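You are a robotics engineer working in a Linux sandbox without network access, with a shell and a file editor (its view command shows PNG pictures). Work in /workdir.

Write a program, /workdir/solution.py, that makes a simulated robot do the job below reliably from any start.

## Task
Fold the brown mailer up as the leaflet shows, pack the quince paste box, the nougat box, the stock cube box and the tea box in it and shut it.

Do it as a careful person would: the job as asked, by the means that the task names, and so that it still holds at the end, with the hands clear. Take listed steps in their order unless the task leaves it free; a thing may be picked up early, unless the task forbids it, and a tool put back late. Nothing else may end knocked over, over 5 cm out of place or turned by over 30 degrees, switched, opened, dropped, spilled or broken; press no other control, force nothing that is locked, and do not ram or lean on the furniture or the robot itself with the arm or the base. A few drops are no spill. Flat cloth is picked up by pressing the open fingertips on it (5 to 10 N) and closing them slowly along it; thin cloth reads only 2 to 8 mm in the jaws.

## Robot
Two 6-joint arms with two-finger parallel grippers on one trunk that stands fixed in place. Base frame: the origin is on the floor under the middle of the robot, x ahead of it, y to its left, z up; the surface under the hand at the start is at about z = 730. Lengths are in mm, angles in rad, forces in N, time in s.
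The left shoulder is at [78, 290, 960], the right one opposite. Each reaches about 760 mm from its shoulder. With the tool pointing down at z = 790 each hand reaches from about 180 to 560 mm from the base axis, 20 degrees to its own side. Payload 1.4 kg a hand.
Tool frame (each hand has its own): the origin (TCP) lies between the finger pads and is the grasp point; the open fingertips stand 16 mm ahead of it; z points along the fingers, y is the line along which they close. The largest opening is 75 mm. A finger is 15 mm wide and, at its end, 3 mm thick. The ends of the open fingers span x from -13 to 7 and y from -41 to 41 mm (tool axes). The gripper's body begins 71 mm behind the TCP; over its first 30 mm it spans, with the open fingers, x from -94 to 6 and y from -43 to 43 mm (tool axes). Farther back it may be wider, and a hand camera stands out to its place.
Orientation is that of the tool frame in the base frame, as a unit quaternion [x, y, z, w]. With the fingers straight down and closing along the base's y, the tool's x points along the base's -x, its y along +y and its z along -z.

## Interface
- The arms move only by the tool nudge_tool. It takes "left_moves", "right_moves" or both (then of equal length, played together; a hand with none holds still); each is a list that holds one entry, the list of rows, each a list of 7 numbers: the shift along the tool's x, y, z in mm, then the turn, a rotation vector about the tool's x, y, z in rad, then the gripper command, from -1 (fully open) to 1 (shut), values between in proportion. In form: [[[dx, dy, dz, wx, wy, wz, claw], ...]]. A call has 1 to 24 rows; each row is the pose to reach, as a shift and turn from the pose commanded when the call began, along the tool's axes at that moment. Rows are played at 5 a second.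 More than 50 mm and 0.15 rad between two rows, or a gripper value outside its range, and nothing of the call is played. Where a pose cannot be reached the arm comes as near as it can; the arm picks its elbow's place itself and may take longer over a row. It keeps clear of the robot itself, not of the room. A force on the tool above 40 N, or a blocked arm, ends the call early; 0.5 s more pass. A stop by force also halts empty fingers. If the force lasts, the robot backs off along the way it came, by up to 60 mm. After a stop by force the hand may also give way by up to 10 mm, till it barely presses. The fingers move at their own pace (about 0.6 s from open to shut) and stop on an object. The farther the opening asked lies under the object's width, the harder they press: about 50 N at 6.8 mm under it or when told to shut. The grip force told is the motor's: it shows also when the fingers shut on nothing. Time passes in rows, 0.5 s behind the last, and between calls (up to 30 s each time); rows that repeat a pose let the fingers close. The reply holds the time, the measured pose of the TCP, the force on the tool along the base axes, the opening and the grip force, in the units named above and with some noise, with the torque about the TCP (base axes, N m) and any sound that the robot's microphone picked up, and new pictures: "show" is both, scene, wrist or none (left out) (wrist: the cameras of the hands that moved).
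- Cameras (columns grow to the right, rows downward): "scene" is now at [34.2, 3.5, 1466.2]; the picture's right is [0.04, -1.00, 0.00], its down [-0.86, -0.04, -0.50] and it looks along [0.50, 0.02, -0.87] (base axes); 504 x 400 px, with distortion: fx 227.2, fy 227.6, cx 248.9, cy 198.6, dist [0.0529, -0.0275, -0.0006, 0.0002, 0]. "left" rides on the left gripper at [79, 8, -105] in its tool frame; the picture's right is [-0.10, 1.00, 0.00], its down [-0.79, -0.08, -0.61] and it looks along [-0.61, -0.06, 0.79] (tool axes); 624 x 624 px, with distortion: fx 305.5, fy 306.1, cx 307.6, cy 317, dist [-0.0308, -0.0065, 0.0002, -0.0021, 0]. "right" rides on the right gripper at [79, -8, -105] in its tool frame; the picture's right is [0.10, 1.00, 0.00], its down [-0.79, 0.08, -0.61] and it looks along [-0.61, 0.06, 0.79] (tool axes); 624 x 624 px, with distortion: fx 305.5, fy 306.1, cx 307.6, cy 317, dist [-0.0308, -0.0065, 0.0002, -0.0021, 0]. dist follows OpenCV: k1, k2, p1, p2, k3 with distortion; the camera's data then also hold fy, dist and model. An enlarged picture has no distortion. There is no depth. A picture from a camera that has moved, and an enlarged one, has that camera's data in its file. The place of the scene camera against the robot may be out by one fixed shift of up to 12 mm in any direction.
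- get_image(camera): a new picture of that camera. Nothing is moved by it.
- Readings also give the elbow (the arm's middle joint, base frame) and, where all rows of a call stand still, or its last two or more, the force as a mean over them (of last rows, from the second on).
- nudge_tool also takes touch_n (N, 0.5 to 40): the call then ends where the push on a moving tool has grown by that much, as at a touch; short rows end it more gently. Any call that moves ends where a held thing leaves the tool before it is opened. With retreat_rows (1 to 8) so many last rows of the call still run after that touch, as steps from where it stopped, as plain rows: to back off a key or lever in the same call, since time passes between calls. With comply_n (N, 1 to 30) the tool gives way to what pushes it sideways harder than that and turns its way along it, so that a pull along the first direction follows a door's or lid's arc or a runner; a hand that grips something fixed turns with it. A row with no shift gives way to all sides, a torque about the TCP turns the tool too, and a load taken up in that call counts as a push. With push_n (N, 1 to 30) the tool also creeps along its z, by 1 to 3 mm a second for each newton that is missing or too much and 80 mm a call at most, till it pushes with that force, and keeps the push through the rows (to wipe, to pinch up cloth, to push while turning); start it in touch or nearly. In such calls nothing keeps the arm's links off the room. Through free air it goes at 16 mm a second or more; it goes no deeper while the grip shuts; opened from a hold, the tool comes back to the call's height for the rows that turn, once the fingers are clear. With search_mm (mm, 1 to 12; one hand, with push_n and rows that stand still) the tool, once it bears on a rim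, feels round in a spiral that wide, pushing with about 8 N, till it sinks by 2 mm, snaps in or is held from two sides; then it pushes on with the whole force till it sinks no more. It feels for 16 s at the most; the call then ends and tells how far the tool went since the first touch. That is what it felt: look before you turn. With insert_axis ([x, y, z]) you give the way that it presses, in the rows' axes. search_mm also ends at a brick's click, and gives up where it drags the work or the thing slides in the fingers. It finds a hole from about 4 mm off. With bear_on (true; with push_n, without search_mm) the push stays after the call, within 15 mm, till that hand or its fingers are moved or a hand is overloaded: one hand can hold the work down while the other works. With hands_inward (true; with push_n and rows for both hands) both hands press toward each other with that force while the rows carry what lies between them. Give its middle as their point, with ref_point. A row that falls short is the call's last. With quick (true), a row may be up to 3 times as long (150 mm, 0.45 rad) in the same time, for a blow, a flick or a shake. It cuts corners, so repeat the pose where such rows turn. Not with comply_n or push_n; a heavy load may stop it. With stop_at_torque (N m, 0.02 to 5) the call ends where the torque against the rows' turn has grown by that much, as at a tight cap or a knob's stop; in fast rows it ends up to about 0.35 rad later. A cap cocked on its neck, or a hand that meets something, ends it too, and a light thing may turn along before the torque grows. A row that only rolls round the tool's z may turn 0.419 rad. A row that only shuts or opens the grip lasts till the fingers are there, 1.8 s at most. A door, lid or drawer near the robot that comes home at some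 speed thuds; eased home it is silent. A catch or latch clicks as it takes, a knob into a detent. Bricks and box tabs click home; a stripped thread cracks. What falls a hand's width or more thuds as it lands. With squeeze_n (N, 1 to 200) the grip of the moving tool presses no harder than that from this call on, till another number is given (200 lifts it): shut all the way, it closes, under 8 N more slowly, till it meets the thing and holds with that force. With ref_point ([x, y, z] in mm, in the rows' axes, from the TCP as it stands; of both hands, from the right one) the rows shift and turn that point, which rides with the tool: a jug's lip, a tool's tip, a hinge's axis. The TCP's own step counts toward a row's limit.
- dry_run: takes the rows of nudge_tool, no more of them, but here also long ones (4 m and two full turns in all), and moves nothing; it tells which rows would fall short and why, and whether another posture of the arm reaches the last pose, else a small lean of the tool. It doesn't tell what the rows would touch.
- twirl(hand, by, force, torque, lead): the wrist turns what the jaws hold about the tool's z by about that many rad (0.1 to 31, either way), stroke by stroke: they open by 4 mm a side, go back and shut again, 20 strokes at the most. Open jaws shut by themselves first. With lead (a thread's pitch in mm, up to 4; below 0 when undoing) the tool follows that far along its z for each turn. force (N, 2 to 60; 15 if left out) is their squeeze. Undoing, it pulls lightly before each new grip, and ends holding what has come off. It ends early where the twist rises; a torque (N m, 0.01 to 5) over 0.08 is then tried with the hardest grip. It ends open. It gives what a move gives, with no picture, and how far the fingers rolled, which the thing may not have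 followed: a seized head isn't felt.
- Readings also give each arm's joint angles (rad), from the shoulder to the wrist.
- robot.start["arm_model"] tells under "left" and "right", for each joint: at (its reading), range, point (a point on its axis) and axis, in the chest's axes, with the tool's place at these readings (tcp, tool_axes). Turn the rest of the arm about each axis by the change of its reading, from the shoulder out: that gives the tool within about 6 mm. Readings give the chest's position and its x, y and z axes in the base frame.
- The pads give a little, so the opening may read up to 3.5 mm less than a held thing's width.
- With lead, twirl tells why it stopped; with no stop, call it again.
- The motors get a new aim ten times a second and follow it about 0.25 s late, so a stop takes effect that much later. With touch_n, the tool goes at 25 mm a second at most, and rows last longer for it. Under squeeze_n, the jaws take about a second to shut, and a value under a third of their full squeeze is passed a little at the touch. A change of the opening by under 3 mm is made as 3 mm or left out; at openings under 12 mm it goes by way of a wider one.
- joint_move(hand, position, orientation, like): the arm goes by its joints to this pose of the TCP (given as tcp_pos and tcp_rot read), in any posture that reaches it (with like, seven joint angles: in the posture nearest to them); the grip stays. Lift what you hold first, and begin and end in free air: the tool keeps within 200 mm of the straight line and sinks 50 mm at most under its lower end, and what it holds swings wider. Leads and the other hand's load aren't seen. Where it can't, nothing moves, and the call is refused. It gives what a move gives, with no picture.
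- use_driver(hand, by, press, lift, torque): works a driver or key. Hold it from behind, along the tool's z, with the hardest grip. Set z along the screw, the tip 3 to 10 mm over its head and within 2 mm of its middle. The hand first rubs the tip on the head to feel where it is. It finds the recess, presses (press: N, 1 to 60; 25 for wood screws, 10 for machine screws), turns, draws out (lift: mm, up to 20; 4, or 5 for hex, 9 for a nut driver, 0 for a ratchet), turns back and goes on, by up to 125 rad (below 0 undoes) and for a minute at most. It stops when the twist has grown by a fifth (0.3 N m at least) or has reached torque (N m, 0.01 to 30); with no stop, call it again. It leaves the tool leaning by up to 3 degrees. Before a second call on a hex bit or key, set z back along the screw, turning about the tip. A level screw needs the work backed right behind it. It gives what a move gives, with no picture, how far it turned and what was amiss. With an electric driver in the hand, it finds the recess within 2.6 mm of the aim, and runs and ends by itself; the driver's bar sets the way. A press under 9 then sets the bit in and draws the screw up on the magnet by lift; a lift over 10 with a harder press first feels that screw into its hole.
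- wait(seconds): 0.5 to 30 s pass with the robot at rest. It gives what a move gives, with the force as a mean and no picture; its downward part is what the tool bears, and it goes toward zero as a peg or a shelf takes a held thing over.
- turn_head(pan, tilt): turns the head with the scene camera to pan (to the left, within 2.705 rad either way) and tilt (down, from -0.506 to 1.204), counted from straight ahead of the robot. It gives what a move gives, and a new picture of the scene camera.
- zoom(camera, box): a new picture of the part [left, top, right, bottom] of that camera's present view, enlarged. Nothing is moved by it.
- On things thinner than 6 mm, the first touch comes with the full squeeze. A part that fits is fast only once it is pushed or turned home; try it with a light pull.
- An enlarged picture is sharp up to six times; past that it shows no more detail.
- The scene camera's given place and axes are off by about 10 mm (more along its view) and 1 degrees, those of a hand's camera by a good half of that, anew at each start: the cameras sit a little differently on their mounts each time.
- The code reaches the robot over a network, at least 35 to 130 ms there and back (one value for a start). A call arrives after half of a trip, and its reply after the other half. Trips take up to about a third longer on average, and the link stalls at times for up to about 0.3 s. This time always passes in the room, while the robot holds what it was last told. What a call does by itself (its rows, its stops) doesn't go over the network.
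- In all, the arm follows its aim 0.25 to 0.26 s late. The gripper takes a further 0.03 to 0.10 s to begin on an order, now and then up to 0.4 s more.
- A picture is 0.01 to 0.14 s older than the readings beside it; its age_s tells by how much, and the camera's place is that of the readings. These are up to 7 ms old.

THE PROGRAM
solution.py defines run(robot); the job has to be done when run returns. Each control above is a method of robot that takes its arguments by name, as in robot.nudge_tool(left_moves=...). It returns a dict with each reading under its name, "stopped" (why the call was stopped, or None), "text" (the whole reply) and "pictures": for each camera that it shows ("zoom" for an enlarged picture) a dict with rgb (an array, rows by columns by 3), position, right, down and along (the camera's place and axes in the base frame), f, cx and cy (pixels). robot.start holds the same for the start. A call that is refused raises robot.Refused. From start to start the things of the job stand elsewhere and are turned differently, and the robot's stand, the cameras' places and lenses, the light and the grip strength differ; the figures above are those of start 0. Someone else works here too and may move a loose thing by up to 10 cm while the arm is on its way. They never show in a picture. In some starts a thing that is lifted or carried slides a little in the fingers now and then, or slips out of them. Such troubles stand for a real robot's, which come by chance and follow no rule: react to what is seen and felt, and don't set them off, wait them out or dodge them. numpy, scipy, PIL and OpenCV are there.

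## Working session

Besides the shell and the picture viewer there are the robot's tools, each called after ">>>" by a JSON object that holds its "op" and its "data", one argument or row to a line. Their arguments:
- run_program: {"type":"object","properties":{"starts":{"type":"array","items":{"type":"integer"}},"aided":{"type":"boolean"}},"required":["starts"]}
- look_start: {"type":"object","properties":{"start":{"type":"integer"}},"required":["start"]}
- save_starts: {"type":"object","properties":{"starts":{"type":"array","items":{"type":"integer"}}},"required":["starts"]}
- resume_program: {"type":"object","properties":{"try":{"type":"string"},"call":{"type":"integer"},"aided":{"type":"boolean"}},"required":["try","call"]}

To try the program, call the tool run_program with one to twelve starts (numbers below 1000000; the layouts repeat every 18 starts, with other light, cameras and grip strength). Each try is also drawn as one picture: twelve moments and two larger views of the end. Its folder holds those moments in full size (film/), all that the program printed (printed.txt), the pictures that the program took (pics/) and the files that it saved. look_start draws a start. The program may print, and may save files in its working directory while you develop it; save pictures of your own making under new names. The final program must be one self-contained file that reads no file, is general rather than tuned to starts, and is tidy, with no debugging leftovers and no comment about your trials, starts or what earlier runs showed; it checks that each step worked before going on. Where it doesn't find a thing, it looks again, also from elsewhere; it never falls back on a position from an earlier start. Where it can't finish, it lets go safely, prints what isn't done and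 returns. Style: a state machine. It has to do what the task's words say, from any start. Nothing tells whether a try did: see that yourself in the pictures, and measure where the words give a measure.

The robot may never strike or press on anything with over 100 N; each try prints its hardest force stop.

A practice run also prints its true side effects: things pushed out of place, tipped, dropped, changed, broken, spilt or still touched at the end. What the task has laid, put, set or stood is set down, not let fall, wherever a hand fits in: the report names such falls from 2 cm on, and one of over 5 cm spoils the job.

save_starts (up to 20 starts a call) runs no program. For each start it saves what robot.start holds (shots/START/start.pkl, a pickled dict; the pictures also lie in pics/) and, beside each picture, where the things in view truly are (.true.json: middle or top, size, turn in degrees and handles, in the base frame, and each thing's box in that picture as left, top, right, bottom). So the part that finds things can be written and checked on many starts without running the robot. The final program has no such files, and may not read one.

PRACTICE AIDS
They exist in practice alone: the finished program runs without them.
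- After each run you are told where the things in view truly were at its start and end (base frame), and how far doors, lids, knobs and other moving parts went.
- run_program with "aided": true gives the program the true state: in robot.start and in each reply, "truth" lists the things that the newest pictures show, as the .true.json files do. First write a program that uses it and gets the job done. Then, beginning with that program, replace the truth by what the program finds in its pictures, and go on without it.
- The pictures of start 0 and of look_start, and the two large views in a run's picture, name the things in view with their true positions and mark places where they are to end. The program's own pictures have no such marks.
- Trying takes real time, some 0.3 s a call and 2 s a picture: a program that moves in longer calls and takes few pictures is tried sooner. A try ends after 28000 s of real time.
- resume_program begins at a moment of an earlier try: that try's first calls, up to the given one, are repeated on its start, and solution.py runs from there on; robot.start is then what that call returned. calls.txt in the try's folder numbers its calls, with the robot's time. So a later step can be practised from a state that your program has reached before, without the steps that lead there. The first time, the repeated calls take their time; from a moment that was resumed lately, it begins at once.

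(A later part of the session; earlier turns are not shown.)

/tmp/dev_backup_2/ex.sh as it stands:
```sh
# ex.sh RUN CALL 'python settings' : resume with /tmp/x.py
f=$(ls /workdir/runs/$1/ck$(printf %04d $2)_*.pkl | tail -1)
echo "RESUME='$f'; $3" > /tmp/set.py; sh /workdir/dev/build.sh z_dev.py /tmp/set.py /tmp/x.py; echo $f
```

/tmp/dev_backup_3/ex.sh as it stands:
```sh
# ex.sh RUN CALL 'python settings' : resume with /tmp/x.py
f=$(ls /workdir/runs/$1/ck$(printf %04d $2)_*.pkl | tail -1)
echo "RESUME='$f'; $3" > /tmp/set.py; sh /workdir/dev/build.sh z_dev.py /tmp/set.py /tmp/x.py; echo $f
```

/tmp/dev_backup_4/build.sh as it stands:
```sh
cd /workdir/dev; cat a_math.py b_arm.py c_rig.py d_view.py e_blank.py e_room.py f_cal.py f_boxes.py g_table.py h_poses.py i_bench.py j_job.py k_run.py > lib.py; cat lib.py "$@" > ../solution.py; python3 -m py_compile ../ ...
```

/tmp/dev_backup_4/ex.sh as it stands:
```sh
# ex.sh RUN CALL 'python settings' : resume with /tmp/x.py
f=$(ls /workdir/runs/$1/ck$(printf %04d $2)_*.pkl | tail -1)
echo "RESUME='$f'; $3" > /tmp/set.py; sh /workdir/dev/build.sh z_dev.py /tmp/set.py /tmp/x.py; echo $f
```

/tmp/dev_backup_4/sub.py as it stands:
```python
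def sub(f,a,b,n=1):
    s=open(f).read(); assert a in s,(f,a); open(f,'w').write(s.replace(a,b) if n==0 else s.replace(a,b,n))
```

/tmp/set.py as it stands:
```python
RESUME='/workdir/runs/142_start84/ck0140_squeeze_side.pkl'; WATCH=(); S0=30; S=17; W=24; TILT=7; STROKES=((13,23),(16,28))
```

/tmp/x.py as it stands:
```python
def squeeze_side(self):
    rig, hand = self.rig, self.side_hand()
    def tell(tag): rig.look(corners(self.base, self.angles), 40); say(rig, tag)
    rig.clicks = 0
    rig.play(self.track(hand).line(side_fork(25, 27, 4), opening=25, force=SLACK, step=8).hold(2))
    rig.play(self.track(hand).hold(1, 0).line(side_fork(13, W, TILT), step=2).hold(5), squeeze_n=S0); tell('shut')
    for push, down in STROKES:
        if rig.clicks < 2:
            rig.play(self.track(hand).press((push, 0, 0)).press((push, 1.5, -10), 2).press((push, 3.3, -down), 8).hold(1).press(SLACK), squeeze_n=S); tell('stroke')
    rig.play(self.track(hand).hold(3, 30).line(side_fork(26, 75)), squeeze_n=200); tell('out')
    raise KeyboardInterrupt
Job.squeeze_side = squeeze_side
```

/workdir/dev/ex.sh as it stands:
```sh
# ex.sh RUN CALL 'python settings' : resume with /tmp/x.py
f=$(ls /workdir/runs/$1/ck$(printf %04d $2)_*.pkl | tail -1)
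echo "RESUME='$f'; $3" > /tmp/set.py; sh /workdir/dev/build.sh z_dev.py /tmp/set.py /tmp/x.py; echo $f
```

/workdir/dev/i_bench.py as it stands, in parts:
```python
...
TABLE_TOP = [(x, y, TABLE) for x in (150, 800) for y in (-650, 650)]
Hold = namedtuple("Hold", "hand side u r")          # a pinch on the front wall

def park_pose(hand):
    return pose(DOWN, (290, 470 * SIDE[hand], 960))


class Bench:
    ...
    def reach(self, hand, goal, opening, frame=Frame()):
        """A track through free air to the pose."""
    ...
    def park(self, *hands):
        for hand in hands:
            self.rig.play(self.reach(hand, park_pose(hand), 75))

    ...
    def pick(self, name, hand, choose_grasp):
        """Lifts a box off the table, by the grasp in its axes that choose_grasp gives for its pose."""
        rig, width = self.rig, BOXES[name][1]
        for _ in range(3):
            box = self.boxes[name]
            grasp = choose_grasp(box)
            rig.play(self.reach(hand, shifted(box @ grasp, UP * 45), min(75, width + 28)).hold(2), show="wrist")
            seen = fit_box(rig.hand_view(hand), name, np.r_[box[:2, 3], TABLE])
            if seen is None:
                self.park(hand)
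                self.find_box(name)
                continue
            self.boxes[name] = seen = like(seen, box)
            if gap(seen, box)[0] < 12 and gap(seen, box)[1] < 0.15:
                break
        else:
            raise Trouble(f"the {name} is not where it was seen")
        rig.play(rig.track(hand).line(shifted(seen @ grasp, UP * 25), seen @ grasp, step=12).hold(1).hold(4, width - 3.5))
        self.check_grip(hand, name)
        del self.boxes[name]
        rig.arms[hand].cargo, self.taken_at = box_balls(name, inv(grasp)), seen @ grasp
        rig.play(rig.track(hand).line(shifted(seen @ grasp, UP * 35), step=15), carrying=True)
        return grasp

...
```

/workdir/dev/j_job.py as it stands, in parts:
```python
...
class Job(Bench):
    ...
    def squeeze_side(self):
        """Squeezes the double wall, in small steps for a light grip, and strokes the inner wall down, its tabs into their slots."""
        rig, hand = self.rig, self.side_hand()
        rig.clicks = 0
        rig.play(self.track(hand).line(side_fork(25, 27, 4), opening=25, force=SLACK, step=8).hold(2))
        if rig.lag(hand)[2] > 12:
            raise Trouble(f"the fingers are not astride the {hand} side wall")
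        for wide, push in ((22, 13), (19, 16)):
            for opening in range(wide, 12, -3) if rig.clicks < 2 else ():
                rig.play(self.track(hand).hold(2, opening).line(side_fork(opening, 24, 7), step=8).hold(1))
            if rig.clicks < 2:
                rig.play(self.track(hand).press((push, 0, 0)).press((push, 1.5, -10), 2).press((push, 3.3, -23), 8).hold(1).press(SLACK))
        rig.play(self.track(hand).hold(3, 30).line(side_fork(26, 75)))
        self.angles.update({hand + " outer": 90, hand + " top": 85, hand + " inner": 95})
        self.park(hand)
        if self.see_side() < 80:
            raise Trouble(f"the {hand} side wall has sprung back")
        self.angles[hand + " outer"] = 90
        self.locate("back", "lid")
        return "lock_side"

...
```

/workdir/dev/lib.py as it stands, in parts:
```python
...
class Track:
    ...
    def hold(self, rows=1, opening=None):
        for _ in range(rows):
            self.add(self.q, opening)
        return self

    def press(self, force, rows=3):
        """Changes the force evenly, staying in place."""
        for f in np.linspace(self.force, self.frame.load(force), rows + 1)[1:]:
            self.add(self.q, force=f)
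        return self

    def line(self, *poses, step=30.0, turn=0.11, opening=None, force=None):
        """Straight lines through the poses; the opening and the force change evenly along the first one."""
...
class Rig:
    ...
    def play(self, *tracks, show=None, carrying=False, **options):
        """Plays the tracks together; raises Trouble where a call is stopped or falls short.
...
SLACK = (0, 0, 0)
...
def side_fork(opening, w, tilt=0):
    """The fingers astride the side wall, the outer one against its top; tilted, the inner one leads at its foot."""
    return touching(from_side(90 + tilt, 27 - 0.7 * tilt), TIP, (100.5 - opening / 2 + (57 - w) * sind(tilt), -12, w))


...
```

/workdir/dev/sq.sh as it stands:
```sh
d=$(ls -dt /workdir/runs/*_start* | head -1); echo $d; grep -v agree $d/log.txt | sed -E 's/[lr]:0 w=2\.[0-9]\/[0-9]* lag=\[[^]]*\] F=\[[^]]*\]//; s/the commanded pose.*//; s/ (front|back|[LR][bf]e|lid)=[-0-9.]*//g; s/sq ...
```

>>> {"op": "resume_program", "data": {
  "try": "142_start75",
  "call": 130,
  "aided": true
}}

```text
start 75: the program ran to its end; ended at 294 s after 8 calls; force stops 0; side effects: ob box front is still touched; picture: runs/146_start75/film.png
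truly, at the start (base frame, mm): brown mailer middle [303.0, 139.0, 731.0], turned -120.0 degrees; quince paste box middle [483.0, 420.0, 739.0], turned 169.0 degrees; brown mailer inside top [307.0, 137.0, 733.0], turned -120.0 degrees; nougat box middle [272.0, -265.0, 739.0], turned -69.0 degrees; stock cube box middle [306.0, 436.0, 739.0], turned -131.0 degrees; tea box middle [496.0, -188.0, 739.0], turned 177.0 degrees; brown mailer right inner wall middle [209.0, -27.0, 731.0], turned to 0.0 degrees (shut 90.0, open 0.0); brown mailer right back ear middle [317.0, -7.0, 731.0], turned to 0.0 degrees (shut 90.0, open 0.0); brown mailer right wall top middle [225.0, 1.0, 731.0], turned to 0.0 degrees (shut 90.0, open 0.0); brown mailer right outer wall middle [240.0, 28.0, 731.0], turned to -0.0 degrees (shut 90.0, open 0.0); brown mailer right lid wing middle [397.0, -39.0, 731.0], turned to 0.0 degrees (shut 90.0, open 0.0); brown mailer right front ear middle [171.0, 76.0, 731.0], turned to -0.0 degrees (shut 90.0, open 0.0); brown mailer back wall middle [377.0, 97.0, 731.0], turned to -0.0 degrees (shut 90.0, open 0.0); brown mailer left front ear middle [289.0, 284.0, 731.0], turned to -0.0 degrees (shut 90.0, open 0.0); brown mailer left outer wall middle [366.0, 249.0, 731.0], turned to -0.0 degrees (shut 90.0, open 0.0); brown mailer left wall top middle [381.0, 277.0, 731.0], turned to 0.0 degrees (shut 90.0, open 0.0)
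truly, at the end (base frame, mm): brown mailer middle [431.0, -6.0, 732.0], turned -93.0 degrees; quince paste box middle [483.0, 420.0, 739.0], turned 169.0 degrees; brown mailer inside top [435.0, -6.0, 734.0], turned -93.0 degrees; stock cube box middle [306.0, 436.0, 739.0], turned -131.0 degrees; tea box middle [351.0, -439.0, 739.0], turned 179.0 degrees; brown mailer left wall top middle [435.0, 89.0, 790.0], turned to 81.2 degrees (shut 90.0, open 0.0); brown mailer left front ear middle [403.0, 91.0, 761.0], turned to 89.5 degrees (shut 90.0, open 0.0); brown mailer right front ear middle [366.0, -122.0, 759.0], turned to 0.0 degrees (shut 90.0, open 0.0); brown mailer left inner wall middle [436.0, 86.0, 763.0], turned to 97.9 degrees (shut 90.0, open 0.0); brown mailer front wall middle [372.0, -2.0, 760.0], turned to 86.9 degrees (shut 90.0, open 0.0); brown mailer left outer wall middle [436.0, 93.0, 761.0], turned to 89.5 degrees (shut 90.0, open 0.0); brown mailer left back ear middle [469.0, 88.0, 761.0], turned to 89.5 degrees (shut 90.0, open 0.0); brown mailer left lid wing middle [498.0, 98.0, 846.0], turned to -1.2 degrees (shut 90.0, open 0.0); brown mailer right outer wall middle [424.0, -132.0, 732.0], turned to 0.7 degrees (shut 90.0, open 0.0); brown mailer right wall top middle [422.0, -164.0, 733.0], turned to 0.0 degrees (shut 90.0, open 0.0); brown mailer lid middle [492.0, -9.0, 845.0], turned to -0.9 degrees (shut 90.0, open 0.0)
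truly, parts that move: brown mailer right inner wall turns from 90 (shut) to 0 (open) degrees: 0 at the start, -0.1 to 0 on the way, -0 at the end; brown mailer right back ear turns from 90 (shut) to 0 (open) degrees: 0 at the start, -95.8 to 0.5 on the way, -65.7 at the end; brown mailer right wall top turns from 90 (shut) to 0 (open) degrees: 0 at the start, -0.2 to 0.1 on the way, 0 at the end; brown mailer right outer wall turns from 90 (shut) to 0 (open) degrees: -0 at the start, -2.7 to 3.8 on the way, 0.7 at the end; brown mailer right lid wing turns from 90 (shut) to 0 (open) degrees: 0 at the start, 0 to 0.2 on the way, 0.2 at the end; brown mailer right front ear turns from 90 (shut) to 0 (open) degrees: -0 at the start, -0 to -0 on the way, 0 at the end; brown mailer back wall turns from 90 (shut) to 0 (open) degrees: -0 at the start, -0.1 to 138.3 on the way, 83.4 at the end; brown mailer left front ear turns from 90 (shut) to 0 (open) degrees: -0 at the start, -0 to 93.5 on the way, 89.5 at the end
```

```bash
cd /workdir/dev; sh sq.sh
```

```text
/workdir/runs/146_start75
[131]    l:4 w=24.0/2 lag=[ -2 -11  -4] F=[-1 -3  0] 
[132]    l:10 w=20.0/11 lag=[ 4 -6 -1] F=[-2 -3  1] 
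[133] shut [432.0, -12.0, 732.0] -95.0 0 Linner=88 Louter=91 Ltop=79
   <134> heard: click, click
[134]    l:17 w=12.2/15 lag=[-3 -7 -8] F=[ 0  2 -2] 
[135] stroke [432.0, -6.0, 732.0] -94.0 0 Linner=99 Louter=90 Ltop=81
[136]    l:5 w=30.0/0 lag=[-1 -2 -3] F=[ 1  3 -1] 
[137] out [431.0, -6.0, 732.0] -93.0 1 Linner=98 Louter=90 Ltop=81
[138] END [431.0, -6.0, 732.0] -93.0 1 Linner=98 Louter=90 Ltop=81
time 293.4
```

```bash
cd /workdir/dev; sed -i 's/hold(5), squeeze_n=S)/hold(5), squeeze_n=S0)/; s/\.hold(1)\.press(SLACK)); tell/.hold(1).press(SLACK), squeeze_n=S); tell/' /tmp/x.py; sh ex.sh 142_start84 140 "WATCH=(); S0=30; S=17; W=24; TILT=7; STROKES=((13,23),(16,28))"
```

```text
/workdir/runs/142_start84/ck0140_squeeze_side.pkl
```

>>> {"op": "resume_program", "data": {
  "try": "142_start84",
  "call": 140,
  "aided": true
}}

```text
start 84: the program ran to its end; ended at 305 s after 10 calls; force stops 0; side effects: ob box front is still touched; picture: runs/147_start84/film.png
truly, at the start (base frame, mm): brown mailer middle [519.0, 24.0, 732.0], turned 49.0 degrees; quince paste box middle [614.0, 389.0, 739.0], turned 148.0 degrees; brown mailer inside top [516.0, 26.0, 733.0], turned 49.0 degrees; nougat box middle [420.0, -191.0, 739.0], turned -179.0 degrees; stock cube box middle [472.0, 487.0, 739.0], turned 33.0 degrees; tea box middle [624.0, -183.0, 739.0], turned -166.0 degrees; brown mailer tuck flap middle [332.0, 187.0, 731.0], turned to 0.0 degrees (shut 90.0, open 0.0); brown mailer lid middle [392.0, 134.0, 732.0], turned to 0.0 degrees (shut 90.0, open 0.0); brown mailer left lid wing middle [321.0, 53.0, 732.0], turned to 0.0 degrees (shut 90.0, open 0.0); brown mailer back wall middle [455.0, 79.0, 732.0], turned to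 -0.0 degrees (shut 90.0, open 0.0); brown mailer right lid wing middle [462.0, 216.0, 732.0], turned to 0.0 degrees (shut 90.0, open 0.0); brown mailer left back ear middle [378.0, -12.0, 732.0], turned to 0.0 degrees (shut 90.0, open 0.0); brown mailer right back ear middle [535.0, 169.0, 732.0], turned to 0.0 degrees (shut 90.0, open 0.0); brown mailer left outer wall middle [436.0, -72.0, 732.0], turned to 0.0 degrees (shut 90.0, open 0.0); brown mailer left wall top middle [415.0, -96.0, 732.0], turned to 0.0 degrees (shut 90.0, open 0.0); brown mailer left inner wall middle [394.0, -120.0, 732.0], turned to 0.0 degrees (shut 90.0, open 0.0)
truly, at the end (base frame, mm): brown mailer middle [431.0, 3.0, 732.0], turned -88.0 degrees; brown mailer inside top [435.0, 3.0, 733.0], turned -88.0 degrees; nougat box middle [490.0, -437.0, 739.0], turned -179.0 degrees; tea box middle [358.0, -436.0, 739.0], turned -179.0 degrees; brown mailer right wall top middle [434.0, -93.0, 789.0], turned to 79.2 degrees (shut 90.0, open 0.0); brown mailer left front ear middle [368.0, 120.0, 759.0], turned to 0.0 degrees (shut 90.0, open 0.0); brown mailer front wall middle [373.0, 0.0, 760.0], turned to 86.1 degrees (shut 90.0, open 0.0); brown mailer right inner wall middle [434.0, -89.0, 762.0], turned to 100.0 degrees (shut 90.0, open 0.0); brown mailer right front ear middle [401.0, -94.0, 760.0], turned to 89.5 degrees (shut 90.0, open 0.0); brown mailer right outer wall middle [435.0, -96.0, 760.0], turned to 89.6 degrees (shut 90.0, open 0.0); brown mailer right back ear middle [468.0, -91.0, 760.0], turned to 89.5 degrees (shut 90.0, open 0.0); brown mailer right lid wing middle [498.0, -103.0, 845.0], turned to -1.2 degrees (shut 90.0, open 0.0); brown mailer left outer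 wall middle [426.0, 129.0, 732.0], turned to 0.7 degrees (shut 90.0, open 0.0); brown mailer lid middle [494.0, 5.0, 844.0], turned to -0.9 degrees (shut 90.0, open 0.0); brown mailer left wall top middle [425.0, 161.0, 732.0], turned to 0.4 degrees (shut 90.0, open 0.0); brown mailer back wall middle [489.0, 5.0, 761.0], turned to 87.1 degrees (shut 90.0, open 0.0)
truly, parts that move: brown mailer tuck flap turns from 90 (shut) to 0 (open) degrees: 0 at the start, 0 to 0 on the way, 0 at the end; brown mailer lid turns from 90 (shut) to 0 (open) degrees: 0 at the start, -0.9 to 0 on the way, -0.9 at the end; brown mailer left lid wing turns from 90 (shut) to 0 (open) degrees: 0 at the start, 0 to 0 on the way, 0 at the end; brown mailer back wall turns from 90 (shut) to 0 (open) degrees: -0 at the start, -0 to 87.1 on the way, 87.1 at the end; brown mailer right lid wing turns from 90 (shut) to 0 (open) degrees: 0 at the start, -1.2 to 0 on the way, -1.2 at the end; brown mailer left back ear turns from 90 (shut) to 0 (open) degrees: 0 at the start, 0 to 0 on the way, 0 at the end; brown mailer right back ear turns from 90 (shut) to 0 (open) degrees: 0 at the start, 0 to 90.1 on the way, 89.5 at the end; brown mailer left outer wall turns from 90 (shut) to 0 (open) degrees: 0 at the start, 0 to 0.7 on the way, 0.7 at the end
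```

```bash
cd /workdir/dev; sh sq.sh; sh ex.sh 142_start91 172 "WATCH=(); S0=30; S=17; W=24; TILT=7; STROKES=((13,23),(16,28))"
```

```text
/workdir/runs/147_start84
[141]     r:4 w=23.3/2 lag=[  1 -11  -2] F=[ 2 -4  1]
[142]     r:10 w=10.3/30 lag=[-3 -6  2] F=[ 3 -5  4]
[143] shut [431.0, 10.0, 732.0] -86.0 0 Rinner=111 Router=90 Rtop=69
[144]     r:17 w=10.3/30 lag=[-4 -6  3] F=[ 4 -3  1]
[145] stroke [432.0, 9.0, 732.0] -86.0 0 Rinner=110 Router=90 Rtop=71
   <146> heard: click, click
[146]     r:17 w=11.3/19 lag=[ 2 -7  1] F=[ 5 -5  0]
[147] stroke [432.0, 3.0, 732.0] -87.0 0 Rinner=101 Router=90 Rtop=80
[148]     r:5 w=30.2/0 lag=[1 0 0] F=[-1  2 -1]
[149] out [431.0, 3.0, 732.0] -88.0 0 Rinner=100 Router=90 Rtop=79
[150] END [431.0, 3.0, 732.0] -88.0 0 Rinner=100 Router=90 Rtop=79
time 305.2
/workdir/runs/142_start91/ck0172_squeeze_side.pkl
```

>>> {"op": "resume_program", "data": {
  "try": "142_start91",
  "call": 172,
  "aided": true
}}

```text
start 91: the program ran to its end; ended at 360 s after 10 calls; force stops 0; side effects: ob box front is still touched; picture: runs/148_start91/film.png
truly, at the start (base frame, mm): brown mailer middle [349.0, -27.0, 731.0], turned -55.0 degrees; quince paste box middle [424.0, 271.0, 739.0], turned -38.0 degrees; brown mailer inside top [353.0, -25.0, 733.0], turned -55.0 degrees; nougat box middle [302.0, -347.0, 739.0], turned -103.0 degrees; stock cube box middle [315.0, 303.0, 739.0], turned 126.0 degrees; tea box middle [489.0, -282.0, 739.0], turned 179.0 degrees; brown mailer right front ear middle [351.0, -173.0, 731.0], turned to -0.0 degrees (shut 90.0, open 0.0); brown mailer left outer wall middle [276.0, 77.0, 731.0], turned to -0.0 degrees (shut 90.0, open 0.0); brown mailer left back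 ear middle [348.0, 119.0, 731.0], turned to 0.0 degrees (shut 90.0, open 0.0); brown mailer left wall top middle [257.0, 103.0, 731.0], turned to 0.0 degrees (shut 90.0, open 0.0); brown mailer left inner wall middle [239.0, 128.0, 731.0], turned to 0.0 degrees (shut 90.0, open 0.0); brown mailer right outer wall middle [423.0, -130.0, 731.0], turned to -0.0 degrees (shut 90.0, open 0.0); brown mailer right wall top middle [441.0, -156.0, 731.0], turned to 0.0 degrees (shut 90.0, open 0.0); brown mailer back wall middle [419.0, 22.0, 731.0], turned to -0.0 degrees (shut 90.0, open 0.0); brown mailer right inner wall middle [460.0, -182.0, 731.0], turned to 0.0 degrees (shut 90.0, open 0.0); brown mailer left front ear middle [212.0, 22.0, 731.0], turned to -0.0 degrees (shut 90.0, open 0.0)
truly, at the end (base frame, mm): brown mailer middle [431.0, 2.0, 733.0], turned -86.0 degrees; quince paste box middle [340.0, 435.0, 739.0], turned 2.0 degrees; brown mailer inside top [435.0, 3.0, 735.0], turned -86.0 degrees; nougat box middle [519.0, -430.0, 739.0], turned -178.0 degrees; stock cube box middle [459.0, 438.0, 739.0], turned 1.0 degrees; tea box middle [391.0, -436.0, 739.0], turned -179.0 degrees; brown mailer right wall top middle [436.0, -93.0, 791.0], turned to 77.7 degrees (shut 90.0, open 0.0); brown mailer left front ear middle [364.0, 118.0, 759.0], turned to 0.0 degrees (shut 90.0, open 0.0); brown mailer right inner wall middle [436.0, -89.0, 763.0], turned to 101.4 degrees (shut 90.0, open 0.0); brown mailer right front ear middle [403.0, -95.0, 760.0], turned to 89.5 degrees (shut 90.0, open 0.0); brown mailer right outer wall middle [437.0, -96.0, 762.0], turned to 89.6 degrees (shut 90.0, open 0.0); brown mailer front wall middle [372.0, -2.0, 760.0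], turned to 87.3 degrees (shut 90.0, open 0.0); brown mailer right back ear middle [469.0, -90.0, 762.0], turned to 89.5 degrees (shut 90.0, open 0.0); brown mailer right lid wing middle [497.0, -101.0, 848.0], turned to -1.2 degrees (shut 90.0, open 0.0); brown mailer left outer wall middle [422.0, 129.0, 733.0], turned to 0.7 degrees (shut 90.0, open 0.0); brown mailer lid middle [489.0, 6.0, 847.0], turned to -0.9 degrees (shut 90.0, open 0.0)
truly, parts that move: brown mailer right front ear turns from 90 (shut) to 0 (open) degrees: -0 at the start, -0 to 91.3 on the way, 89.5 at the end; brown mailer left outer wall turns from 90 (shut) to 0 (open) degrees: -0 at the start, -4.7 to 3 on the way, 0.7 at the end; brown mailer left back ear turns from 90 (shut) to 0 (open) degrees: 0 at the start, -97.3 to 0.5 on the way, -66.2 at the end; brown mailer left wall top turns from 90 (shut) to 0 (open) degrees: 0 at the start, 0 to 0.6 on the way, 0.5 at the end; brown mailer left inner wall turns from 90 (shut) to 0 (open) degrees: 0 at the start, -0.1 to 0.3 on the way, 0.3 at the end; brown mailer right outer wall turns from 90 (shut) to 0 (open) degrees: -0 at the start, -1.9 to 90.6 on the way, 89.6 at the end; brown mailer right wall top turns from 90 (shut) to 0 (open) degrees: 0 at the start, 0 to 84.2 on the way, 77.7 at the end; brown mailer back wall turns from 90 (shut) to 0 (open) degrees: -0 at the start, -0 to 138.1 on the way, 83.4 at the end
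```

```bash
cd /workdir/dev; sh sq.sh
```

```text
/workdir/runs/148_start91
[173]     r:4 w=23.4/1 lag=[  2 -14  -4] F=[ 3 -4  1]
[174]     r:10 w=10.1/34 lag=[-2 -6  1] F=[ 3 -5  2]
[175] shut [432.0, 13.0, 732.0] -84.0 0 Rinner=112 Router=90 Rtop=68
[176]     r:17 w=10.8/21 lag=[-3 -7 -1] F=[0 1 0]
[177] stroke [431.0, 12.0, 731.0] -85.0 0 Rinner=106 Router=90 Rtop=74
   <178> heard: click, click
[178]     r:17 w=11.9/18 lag=[ 6 -9 -2] F=[2 1 1]
[179] stroke [431.0, 3.0, 732.0] -86.0 0 Rinner=101 Router=90 Rtop=80
[180]     r:5 w=29.9/0 lag=[ 2  0 -3] F=[-2  2 -1]
[181] out [431.0, 2.0, 733.0] -86.0 2 Rinner=101 Router=90 Rtop=78
[182] END [431.0, 2.0, 733.0] -86.0 2 Rinner=101 Router=90 Rtop=78
time 359.4
```

```bash
cd /workdir/dev; cat > /tmp/e.py <<'E'
from sub import sub
sub('j_job.py', '''        """Squeezes the double wall, in small steps for a light grip, and strokes the inner wall down, its tabs into their slots."""''',
 '''        """Squeezes the double wall, so lightly that the fingers can slide, and strokes the inner wall down, its tabs into their slots."""''')
sub('j_job.py', '''        for wide, push in ((22, 13), (19, 16)):
            for opening in range(wide, 12, -3) if rig.clicks < 2 else ():
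                rig.play(self.track(hand).hold(2, opening).line(side_fork(opening, 24, 7), step=8).hold(1))
            if rig.clicks < 2:
                rig.play(self.track(hand).press((push, 0, 0)).press((push, 1.5, -10), 2).press((push, 3.3, -23), 8).hold(1).press(SLACK))
''', '''        rig.play(self.track(hand).hold(1, 0).line(side_fork(13, 24, 7), step=2).hold(5), squeeze_n=21)
        for push, down in ((14, 25), (16, 28), (16, 28)):
            if rig.clicks < 2:
                track = self.track(hand).press((push, 0, 0)).press((push, 1.5, -10), 2).press((push, 3.3, -down), 8)
                rig.play(track.hold(1).press(SLACK), squeeze_n=16)
''')
sub('i_bench.py', '''            self.rig.play(self.reach(hand, park_pose(hand), 75))''', '''            self.rig.play(self.reach(hand, park_pose(hand), 75), squeeze_n=FULL_GRIP)''')
sub('i_bench.py', '''.hold(1).hold(4, width - 3.5))''', '''.hold(1).hold(6, width - 7), squeeze_n=BOX_GRIP)''')
sub('i_bench.py', '''Hold = namedtuple''', '''BOX_GRIP, FULL_GRIP = 28, 200                       # the boxes do not bear the gripper's full force
Hold = namedtuple''')
E
PYTHONPATH=. python3 /tmp/e.py; grep -n "park(" *.py | grep -v "^lib\|^s\.py\|^t\.py\|^s2\|^s3" | grep -v "park(hand)" | head; echo "WATCH=()" > /tmp/set.py; sh build.sh z_dev.py /tmp/set.py
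```

```text
i_bench.py:151:    def park(self, *hands):
j_job.py:266:        self.park(pin)
j_job.py:592:        self.park("right")
```

>>> {"op": "run_program", "data": {
  "starts": [104,80,81,82,85,88],
  "aided": true
}}

```text
start 104: the program ran to its end; ended at 870 s after 393 calls; force stops 0; side effects: none; picture: runs/149_start104/film.png
truly, at the start (base frame, mm): brown mailer middle [448.0, 68.0, 731.0], turned -90.0 degrees; quince paste box middle [609.0, 252.0, 739.0], turned -175.0 degrees; brown mailer inside top [452.0, 68.0, 733.0], turned -90.0 degrees; nougat box middle [464.0, -359.0, 739.0], turned -113.0 degrees; stock cube box middle [495.0, 337.0, 739.0], turned 114.0 degrees; tea box middle [554.0, -218.0, 739.0], turned 103.0 degrees; brown mailer right front ear middle [364.0, -52.0, 731.0], turned to -0.0 degrees (shut 90.0, open 0.0); brown mailer left front ear middle [365.0, 188.0, 731.0], turned to -0.0 degrees (shut 90.0, open 0.0); brown mailer right wall top middle [448.0, -91.0, 731.0], turned to 0.0 degrees (shut 90.0, open 0.0); brown mailer right outer wall middle [448.0, -59.0, 731.0], turned to -0.0 degrees (shut 90.0, open 0.0); brown mailer right inner wall middle [448.0, -122.0, 731.0], turned to 0.0 degrees (shut 90.0, open 0.0); brown mailer left wall top middle [448.0, 227.0, 731.0], turned to 0.0 degrees (shut 90.0, open 0.0); brown mailer left outer wall middle [448.0, 195.0, 731.0], turned to -0.0 degrees (shut 90.0, open 0.0); brown mailer left inner wall middle [449.0, 258.0, 731.0], turned to 0.0 degrees (shut 90.0, open 0.0); brown mailer front wall middle [363.0, 68.0, 731.0], turned to 0.0 degrees (shut 90.0, open 0.0); brown mailer right back ear middle [532.0, -52.0, 731.0],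 turned to 0.0 degrees (shut 90.0, open 0.0)
truly, at the end (base frame, mm): brown mailer middle [406.0, -4.0, 731.0], turned -93.0 degrees; stock cube box middle [435.0, -12.0, 761.0], turned -93.0 degrees; brown mailer right wall top middle [402.0, -99.0, 788.0], turned to 91.8 degrees (shut 90.0, open 0.0); brown mailer right front ear middle [370.0, -98.0, 759.0], turned to 89.5 degrees (shut 90.0, open 0.0); brown mailer left wall top middle [411.0, 91.0, 788.0], turned to 92.1 degrees (shut 90.0, open 0.0); brown mailer right outer wall middle [401.0, -103.0, 760.0], turned to 89.5 degrees (shut 90.0, open 0.0); brown mailer left front ear middle [379.0, 92.0, 759.0], turned to 89.5 degrees (shut 90.0, open 0.0); brown mailer right inner wall middle [402.0, -95.0, 760.0], turned to 87.5 degrees (shut 90.0, open 0.0); brown mailer right lid wing middle [402.0, -91.0, 765.0], turned to 89.4 degrees (shut 90.0, open 0.0); brown mailer left outer wall middle [411.0, 94.0, 760.0], turned to 89.5 degrees (shut 90.0, open 0.0); brown mailer left inner wall middle [411.0, 87.0, 760.0], turned to 87.2 degrees (shut 90.0, open 0.0); brown mailer left lid wing middle [411.0, 83.0, 765.0], turned to 88.9 degrees (shut 90.0, open 0.0)
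truly, parts that move: brown mailer right front ear turns from 90 (shut) to 0 (open) degrees: -0 at the start, -0 to 92.4 on the way, 89.5 at the end; brown mailer left front ear turns from 90 (shut) to 0 (open) degrees: -0 at the start, -0 to 90 on the way, 89.5 at the end; brown mailer right wall top turns from 90 (shut) to 0 (open) degrees: 0 at the start, 0 to 92.7 on the way, 91.8 at the end; brown mailer right outer wall turns from 90 (shut) to 0 (open) degrees: -0 at the start, -2.1 to 90.6 on the way, 89.5 at the end; brown mailer right inner wall turns from 90 (shut) to 0 (open) degrees: 0 at the start, 0 to 101.7 on the way, 87.5 at the end; brown mailer left wall top turns from 90 (shut) to 0 (open) degrees: 0 at the start, 0 to 98.4 on the way, 92.1 at the end; brown mailer left outer wall turns from 90 (shut) to 0 (open) degrees: -0 at the start, -1.2 to 90.4 on the way, 89.5 at the end; brown mailer left inner wall turns from 90 (shut) to 0 (open) degrees: 0 at the start, 0 to 110.9 on the way, 87.2 at the end
!! 217 squeeze_side the left side wall has sprung back squeeze_side:1864
squeeze_side: the left side wall has sprung back
The mailer is folded, packed and shut.

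start 80: the program ran to its end; ended at 835 s after 399 calls; force stops 0; side effects: none; picture: runs/149_start80/film.png
truly, at the start (base frame, mm): brown mailer middle [343.0, 15.0, 731.0], turned 160.0 degrees; quince paste box middle [537.0, 214.0, 739.0], turned 7.0 degrees; brown mailer inside top [341.0, 11.0, 733.0], turned 160.0 degrees; nougat box middle [352.0, -368.0, 739.0], turned 57.0 degrees; stock cube box middle [282.0, 264.0, 739.0], turned 3.0 degrees; tea box middle [530.0, -375.0, 739.0], turned -95.0 degrees; brown mailer front wall middle [372.0, 94.0, 731.0], turned to 0.0 degrees (shut 90.0, open 0.0); brown mailer right front ear middle [259.0, 134.0, 731.0], turned to -0.0 degrees (shut 90.0, open 0.0); brown mailer right outer wall middle [223.0, 58.0, 731.0], turned to -0.0 degrees (shut 90.0, open 0.0); brown mailer right wall top middle [194.0, 69.0, 731.0], turned to -0.0 degrees (shut 90.0, open 0.0); brown mailer back wall middle [313.0, -65.0, 731.0], turned to -0.0 degrees (shut 90.0, open 0.0); brown mailer right inner wall middle [164.0, 80.0, 731.0], turned to -0.0 degrees (shut 90.0, open 0.0); brown mailer right back ear middle [201.0, -23.0, 731.0], turned to 0.0 degrees (shut 90.0, open 0.0); brown mailer left front ear middle [484.0, 52.0, 731.0], turned to -0.0 degrees (shut 90.0, open 0.0); brown mailer left outer wall middle [462.0, -29.0, 731.0], turned to -0.0 degrees (shut 90.0, open 0.0); brown mailer lid middle [285.0, -143.0, 731.0], turned to -0.0 degrees (shut 90.0, open 0.0)
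truly, at the end (base frame, mm): brown mailer middle [401.0, -1.0, 731.0], turned -92.0 degrees; stock cube box middle [430.0, -6.0, 761.0], turned -92.0 degrees; brown mailer right wall top middle [398.0, -96.0, 788.0], turned to 92.6 degrees (shut 90.0, open 0.0); brown mailer left wall top middle [404.0, 94.0, 788.0], turned to 91.9 degrees (shut 90.0, open 0.0); brown mailer right front ear middle [365.0, -95.0, 759.0], turned to 89.5 degrees (shut 90.0, open 0.0); brown mailer right outer wall middle [397.0, -99.0, 760.0], turned to 89.5 degrees (shut 90.0, open 0.0); brown mailer left front ear middle [372.0, 95.0, 759.0], turned to 89.5 degrees (shut 90.0, open 0.0); brown mailer right inner wall middle [398.0, -92.0, 760.0], turned to 86.7 degrees (shut 90.0, open 0.0); brown mailer left outer wall middle [404.0, 98.0, 760.0], turned to 89.5 degrees (shut 90.0, open 0.0); brown mailer right lid wing middle [398.0, -88.0, 765.0], turned to 89.3 degrees (shut 90.0, open 0.0); brown mailer left inner wall middle [404.0, 90.0, 760.0], turned to 87.4 degrees (shut 90.0, open 0.0); brown mailer left lid wing middle [404.0, 86.0, 765.0], turned to 88.9 degrees (shut 90.0, open 0.0)
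truly, parts that move: brown mailer front wall turns from 90 (shut) to 0 (open) degrees: 0 at the start, -1.7 to 121.1 on the way, 89.1 at the end; brown mailer right front ear turns from 90 (shut) to 0 (open) degrees: -0 at the start, -0 to 90.3 on the way, 89.5 at the end; brown mailer right outer wall turns from 90 (shut) to 0 (open) degrees: -0 at the start, -7.1 to 90.4 on the way, 89.5 at the end; brown mailer right wall top turns from 90 (shut) to 0 (open) degrees: -0 at the start, -0 to 98.4 on the way, 92.6 at the end; brown mailer back wall turns from 90 (shut) to 0 (open) degrees: -0 at the start, -0.1 to 138.4 on the way, 91.3 at the end; brown mailer right inner wall turns from 90 (shut) to 0 (open) degrees: -0 at the start, -0 to 97.6 on the way, 86.7 at the end; brown mailer right back ear turns from 90 (shut) to 0 (open) degrees: 0 at the start, -97.3 to 157.3 on the way, 89.5 at the end; brown mailer left front ear turns from 90 (shut) to 0 (open) degrees: -0 at the start, -0 to 92.3 on the way, 89.5 at the end
!! 42 clear a move was cut short: stopped in row 3 (left hand): the held thing left the tool; the commanded pose is now th clear:1615,put_aside:1601,pick:1427,fine:2318,play:391
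clear: a move was cut short: stopped in row 3 (left hand): the held thing left the tool; the commanded pose is now the measured one
The mailer is folded, packed and shut.

start 81: the program ran to its end; ended at 893 s after 432 calls; force stops 0; side effects: none; picture: runs/149_start81/film.png
truly, at the start (base frame, mm): brown mailer middle [422.0, -60.0, 731.0], turned 111.0 degrees; quince paste box middle [368.0, 378.0, 739.0], turned -107.0 degrees; brown mailer inside top [419.0, -62.0, 733.0], turned 111.0 degrees; nougat box middle [358.0, -353.0, 739.0], turned 50.0 degrees; stock cube box middle [237.0, 290.0, 739.0], turned 176.0 degrees; tea box middle [539.0, -371.0, 739.0], turned 19.0 degrees; brown mailer right back ear middle [302.0, 22.0, 731.0], turned to 0.0 degrees (shut 90.0, open 0.0); brown mailer right inner wall middle [355.0, 117.0, 731.0], turned to 0.0 degrees (shut 90.0, open 0.0); brown mailer right wall top middle [366.0, 88.0, 731.0], turned to 0.0 degrees (shut 90.0, open 0.0); brown mailer lid middle [265.0, -120.0, 731.0], turned to -0.0 degrees (shut 90.0, open 0.0); brown mailer right lid wing middle [226.0, -20.0, 731.0], turned to 0.0 degrees (shut 90.0, open 0.0); brown mailer right outer wall middle [377.0, 58.0, 731.0], turned to -0.0 degrees (shut 90.0, open 0.0); brown mailer tuck flap middle [190.0, -149.0, 731.0], turned to -0.0 degrees (shut 90.0, open 0.0); brown mailer back wall middle [343.0, -91.0, 731.0], turned to -0.0 degrees (shut 90.0, open 0.0); brown mailer left lid wing middle [302.0, -221.0, 731.0], turned to 0.0 degrees (shut 90.0, open 0.0); brown mailer left back ear middle [387.0, -202.0, 731.0], turned to 0.0 degrees (shut 90.0, open 0.0)
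truly, at the end (base frame, mm): brown mailer middle [404.0, -4.0, 731.0], turned -92.0 degrees; stock cube box middle [433.0, -13.0, 761.0], turned 88.0 degrees; brown mailer right wall top middle [401.0, -99.0, 788.0], turned to 92.0 degrees (shut 90.0, open 0.0); brown mailer left wall top middle [407.0, 91.0, 788.0], turned to 91.4 degrees (shut 90.0, open 0.0); brown mailer right front ear middle [369.0, -98.0, 759.0], turned to 89.5 degrees (shut 90.0, open 0.0); brown mailer right outer wall middle [401.0, -102.0, 760.0], turned to 89.5 degrees (shut 90.0, open 0.0); brown mailer left front ear middle [375.0, 92.0, 759.0], turned to 89.5 degrees (shut 90.0, open 0.0); brown mailer left outer wall middle [407.0, 95.0, 760.0], turned to 89.5 degrees (shut 90.0, open 0.0); brown mailer right inner wall middle [401.0, -95.0, 760.0], turned to 87.3 degrees (shut 90.0, open 0.0); brown mailer right lid wing middle [402.0, -91.0, 765.0], turned to 89.4 degrees (shut 90.0, open 0.0); brown mailer left inner wall middle [406.0, 88.0, 760.0], turned to 87.9 degrees (shut 90.0, open 0.0); brown mailer left lid wing middle [406.0, 84.0, 765.0], turned to 88.9 degrees (shut 90.0, open 0.0)
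truly, parts that move: brown mailer right back ear turns from 90 (shut) to 0 (open) degrees: 0 at the start, -98 to 156.8 on the way, 89.5 at the end; brown mailer right inner wall turns from 90 (shut) to 0 (open) degrees: 0 at the start, -0.4 to 94.8 on the way, 87.3 at the end; brown mailer right wall top turns from 90 (shut) to 0 (open) degrees: 0 at the start, -1.3 to 98.3 on the way, 92 at the end; brown mailer lid turns from 90 (shut) to 0 (open) degrees: -0 at the start, -1.5 to 91.1 on the way, 90.9 at the end; brown mailer right lid wing turns from 90 (shut) to 0 (open) degrees: 0 at the start, -2.9 to 162.9 on the way, 89.4 at the end; brown mailer right outer wall turns from 90 (shut) to 0 (open) degrees: -0 at the start, -5.5 to 90.4 on the way, 89.5 at the end; brown mailer tuck flap turns from 90 (shut) to 0 (open) degrees: -0 at the start, -1 to 142.6 on the way, 88.6 at the end; brown mailer back wall turns from 90 (shut) to 0 (open) degrees: -0 at the start, -0.1 to 138.5 on the way, 91.3 at the end
!! 363 tuck the right hand cannot reach [434. -16. 902.] tuck:2018,line:335
tuck: the right hand cannot reach [434. -16. 902.]
!! 377 tuck the right hand cannot reach [434. -16. 902.] tuck:2018,line:335
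tuck: the right hand cannot reach [434. -16. 902.]
!! 391 tuck the right hand cannot reach [433. -16. 902.] tuck:2018,line:335
tuck: the right hand cannot reach [433. -16. 902.]
The mailer is folded, packed and shut.

start 82: the program ran to its end; ended at 818 s after 381 calls; force stops 0; side effects: none; picture: runs/149_start82/film.png
truly, at the start (base frame, mm): brown mailer middle [442.0, 18.0, 731.0], turned -98.0 degrees; quince paste box middle [586.0, 232.0, 739.0], turned -3.0 degrees; brown mailer inside top [446.0, 17.0, 733.0], turned -98.0 degrees; nougat box middle [577.0, -325.0, 739.0], turned -43.0 degrees; stock cube box middle [462.0, 293.0, 739.0], turned 23.0 degrees; tea box middle [411.0, -419.0, 739.0], turned 159.0 degrees; brown mailer right inner wall middle [417.0, -171.0, 731.0], turned to 0.0 degrees (shut 90.0, open 0.0); brown mailer right wall top middle [421.0, -140.0, 731.0], turned to 0.0 degrees (shut 90.0, open 0.0); brown mailer right front ear middle [343.0, -90.0, 731.0], turned to -0.0 degrees (shut 90.0, open 0.0); brown mailer right outer wall middle [425.0, -108.0, 731.0], turned to -0.0 degrees (shut 90.0, open 0.0); brown mailer right back ear middle [509.0, -112.0, 731.0], turned to 0.0 degrees (shut 90.0, open 0.0); brown mailer front wall middle [358.0, 29.0, 731.0], turned to 0.0 degrees (shut 90.0, open 0.0); brown mailer right lid wing middle [595.0, -112.0, 731.0], turned to 0.0 degrees (shut 90.0, open 0.0); brown mailer back wall middle [526.0, 6.0, 731.0], turned to -0.0 degrees (shut 90.0, open 0.0); brown mailer lid middle [609.0, -5.0, 731.0], turned to -0.0 degrees (shut 90.0, open 0.0); brown mailer left front ear middle [374.0, 147.0, 731.0], turned to -0.0 degrees (shut 90.0, open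 0.0)
truly, at the end (base frame, mm): brown mailer middle [417.0, -1.0, 731.0], turned -91.0 degrees; stock cube box middle [446.0, -11.0, 761.0], turned -91.0 degrees; brown mailer right wall top middle [415.0, -97.0, 788.0], turned to 92.9 degrees (shut 90.0, open 0.0); brown mailer left wall top middle [419.0, 94.0, 788.0], turned to 91.5 degrees (shut 90.0, open 0.0); brown mailer right front ear middle [383.0, -96.0, 759.0], turned to 89.5 degrees (shut 90.0, open 0.0); brown mailer right outer wall middle [415.0, -100.0, 760.0], turned to 89.5 degrees (shut 90.0, open 0.0); brown mailer left outer wall middle [419.0, 97.0, 760.0], turned to 89.5 degrees (shut 90.0, open 0.0); brown mailer right inner wall middle [415.0, -93.0, 760.0], turned to 86.3 degrees (shut 90.0, open 0.0); brown mailer right lid wing middle [415.0, -88.0, 765.0], turned to 89.7 degrees (shut 90.0, open 0.0)
truly, parts that move: brown mailer right inner wall turns from 90 (shut) to 0 (open) degrees: 0 at the start, -0.2 to 100.3 on the way, 86.3 at the end; brown mailer right wall top turns from 90 (shut) to 0 (open) degrees: 0 at the start, -0.2 to 98.2 on the way, 92.9 at the end; brown mailer right front ear turns from 90 (shut) to 0 (open) degrees: -0 at the start, -0 to 90.4 on the way, 89.5 at the end; brown mailer right outer wall turns from 90 (shut) to 0 (open) degrees: -0 at the start, -1.9 to 90.4 on the way, 89.5 at the end; brown mailer right back ear turns from 90 (shut) to 0 (open) degrees: 0 at the start, -96.9 to 158.2 on the way, 89.5 at the end; brown mailer front wall turns from 90 (shut) to 0 (open) degrees: 0 at the start, -2 to 121.3 on the way, 89.1 at the end; brown mailer right lid wing turns from 90 (shut) to 0 (open) degrees: 0 at the start, -2.9 to 165.2 on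 the way, 89.7 at the end; brown mailer back wall turns from 90 (shut) to 0 (open) degrees: -0 at the start, -0 to 138.4 on the way, 91.3 at the end
The mailer is folded, packed and shut.

start 85: the program ran to its end; ended at 810 s after 381 calls; force stops 0; side effects: none; picture: runs/149_start85/film.png
truly, at the start (base frame, mm): brown mailer middle [465.0, -16.0, 731.0], turned -112.0 degrees; quince paste box middle [579.0, 317.0, 739.0], turned 170.0 degrees; brown mailer inside top [468.0, -18.0, 733.0], turned -112.0 degrees; nougat box middle [416.0, -356.0, 739.0], turned -152.0 degrees; stock cube box middle [425.0, 274.0, 739.0], turned -119.0 degrees; tea box middle [673.0, -393.0, 739.0], turned -164.0 degrees; brown mailer front wall middle [386.0, 15.0, 731.0], turned to 0.0 degrees (shut 90.0, open 0.0); brown mailer left front ear middle [431.0, 126.0, 731.0], turned to -0.0 degrees (shut 90.0, open 0.0); brown mailer right front ear middle [343.0, -97.0, 731.0], turned to -0.0 degrees (shut 90.0, open 0.0); brown mailer left outer wall middle [511.0, 102.0, 731.0], turned to -0.0 degrees (shut 90.0, open 0.0); brown mailer right outer wall middle [418.0, -134.0, 731.0], turned to -0.0 degrees (shut 90.0, open 0.0); brown mailer left wall top middle [523.0, 131.0, 731.0], turned to 0.0 degrees (shut 90.0, open 0.0); brown mailer right wall top middle [406.0, -164.0, 731.0], turned to 0.0 degrees (shut 90.0, open 0.0); brown mailer left inner wall middle [535.0, 161.0, 731.0], turned to 0.0 degrees (shut 90.0, open 0.0); brown mailer right inner wall middle [394.0, -193.0, 731.0], turned to 0.0 degrees (shut 90.0, open 0.0); brown mailer back wall middle [544.0, -48.0, 731.0], turned to -0.0 degrees (shut 90.0, open 0.0)
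truly, at the end (base frame, mm): brown mailer middle [404.0, -7.0, 731.0], turned -91.0 degrees; stock cube box middle [433.0, -15.0, 761.0], turned 89.0 degrees; brown mailer right wall top middle [403.0, -102.0, 788.0], turned to 92.1 degrees (shut 90.0, open 0.0); brown mailer right front ear middle [371.0, -102.0, 759.0], turned to 89.5 degrees (shut 90.0, open 0.0); brown mailer right outer wall middle [403.0, -106.0, 760.0], turned to 89.5 degrees (shut 90.0, open 0.0); brown mailer left wall top middle [406.0, 88.0, 788.0], turned to 91.3 degrees (shut 90.0, open 0.0); brown mailer right inner wall middle [403.0, -98.0, 760.0], turned to 87.1 degrees (shut 90.0, open 0.0); brown mailer right lid wing middle [403.0, -94.0, 765.0], turned to 88.9 degrees (shut 90.0, open 0.0); brown mailer left front ear middle [374.0, 89.0, 759.0], turned to 89.5 degrees (shut 90.0, open 0.0); brown mailer left outer wall middle [406.0, 91.0, 760.0], turned to 89.5 degrees (shut 90.0, open 0.0)
truly, parts that move: brown mailer front wall turns from 90 (shut) to 0 (open) degrees: 0 at the start, -2.2 to 120.7 on the way, 89.1 at the end; brown mailer left front ear turns from 90 (shut) to 0 (open) degrees: -0 at the start, -0 to 90.3 on the way, 89.5 at the end; brown mailer right front ear turns from 90 (shut) to 0 (open) degrees: -0 at the start, -0 to 90.3 on the way, 89.5 at the end; brown mailer left outer wall turns from 90 (shut) to 0 (open) degrees: -0 at the start, -2.2 to 90.5 on the way, 89.5 at the end; brown mailer right outer wall turns from 90 (shut) to 0 (open) degrees: -0 at the start, -7.4 to 90.4 on the way, 89.5 at the end; brown mailer left wall top turns from 90 (shut) to 0 (open) degrees: 0 at the start, -0.1 to 92.7 on the way, 91.3 at the end; brown mailer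 right wall top turns from 90 (shut) to 0 (open) degrees: 0 at the start, -1.3 to 98.3 on the way, 92.1 at the end; brown mailer left inner wall turns from 90 (shut) to 0 (open) degrees: 0 at the start, -0.1 to 111.6 on the way, 87.9 at the end
The mailer is folded, packed and shut.

start 88: the program ran to its end; ended at 816 s after 374 calls; force stops 0; side effects: none; picture: runs/149_start88/film.png
truly, at the start (base frame, mm): brown mailer middle [432.0, -38.0, 731.0], turned -119.0 degrees; quince paste box middle [570.0, 237.0, 739.0], turned -119.0 degrees; brown mailer inside top [435.0, -40.0, 733.0], turned -119.0 degrees; nougat box middle [372.0, -340.0, 739.0], turned 75.0 degrees; stock cube box middle [353.0, 344.0, 739.0], turned 148.0 degrees; tea box middle [536.0, -314.0, 739.0], turned -48.0 degrees; brown mailer left front ear middle [417.0, 107.0, 731.0], turned to -0.0 degrees (shut 90.0, open 0.0); brown mailer right front ear middle [300.0, -102.0, 731.0], turned to -0.0 degrees (shut 90.0, open 0.0); brown mailer right wall top middle [354.0, -177.0, 731.0], turned to 0.0 degrees (shut 90.0, open 0.0); brown mailer right outer wall middle [370.0, -149.0, 731.0], turned to -0.0 degrees (shut 90.0, open 0.0); brown mailer front wall middle [358.0, 3.0, 731.0], turned to 0.0 degrees (shut 90.0, open 0.0); brown mailer right inner wall middle [339.0, -204.0, 731.0], turned to 0.0 degrees (shut 90.0, open 0.0); brown mailer right back ear middle [446.0, -184.0, 731.0], turned to 0.0 degrees (shut 90.0, open 0.0); brown mailer left outer wall middle [494.0, 73.0, 731.0], turned to -0.0 degrees (shut 90.0, open 0.0); brown mailer left wall top middle [509.0, 100.0, 731.0], turned to 0.0 degrees (shut 90.0, open 0.0); brown mailer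 left inner wall middle [524.0, 128.0, 731.0], turned to 0.0 degrees (shut 90.0, open 0.0)
truly, at the end (base frame, mm): brown mailer middle [398.0, -1.0, 731.0], turned -93.0 degrees; stock cube box middle [427.0, -7.0, 761.0], turned 87.0 degrees; brown mailer right wall top middle [392.0, -96.0, 788.0], turned to 92.4 degrees (shut 90.0, open 0.0); brown mailer left wall top middle [403.0, 94.0, 788.0], turned to 91.9 degrees (shut 90.0, open 0.0); brown mailer left front ear middle [371.0, 96.0, 759.0], turned to 89.5 degrees (shut 90.0, open 0.0); brown mailer right outer wall middle [392.0, -99.0, 760.0], turned to 89.5 degrees (shut 90.0, open 0.0); brown mailer left outer wall middle [404.0, 98.0, 760.0], turned to 89.5 degrees (shut 90.0, open 0.0); brown mailer right inner wall middle [393.0, -92.0, 760.0], turned to 86.8 degrees (shut 90.0, open 0.0); brown mailer right lid wing middle [393.0, -88.0, 765.0], turned to 88.9 degrees (shut 90.0, open 0.0); brown mailer left inner wall middle [403.0, 90.0, 760.0], turned to 87.3 degrees (shut 90.0, open 0.0); brown mailer left lid wing middle [403.0, 86.0, 765.0], turned to 88.9 degrees (shut 90.0, open 0.0)
truly, parts that move: brown mailer left front ear turns from 90 (shut) to 0 (open) degrees: -0 at the start, -0 to 93.2 on the way, 89.5 at the end; brown mailer right front ear turns from 90 (shut) to 0 (open) degrees: -0 at the start, -0 to 90.5 on the way, 89.5 at the end; brown mailer right wall top turns from 90 (shut) to 0 (open) degrees: 0 at the start, 0 to 98.4 on the way, 92.4 at the end; brown mailer right outer wall turns from 90 (shut) to 0 (open) degrees: -0 at the start, -0.5 to 90.4 on the way, 89.5 at the end; brown mailer front wall turns from 90 (shut) to 0 (open) degrees: 0 at the start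, -4.1 to 120.6 on the way, 89.1 at the end; brown mailer right inner wall turns from 90 (shut) to 0 (open) degrees: 0 at the start, 0 to 91.9 on the way, 86.8 at the end; brown mailer right back ear turns from 90 (shut) to 0 (open) degrees: 0 at the start, -96.7 to 163 on the way, 89.5 at the end; brown mailer left outer wall turns from 90 (shut) to 0 (open) degrees: -0 at the start, -2.3 to 90.6 on the way, 89.5 at the end
The mailer is folded, packed and shut.
```

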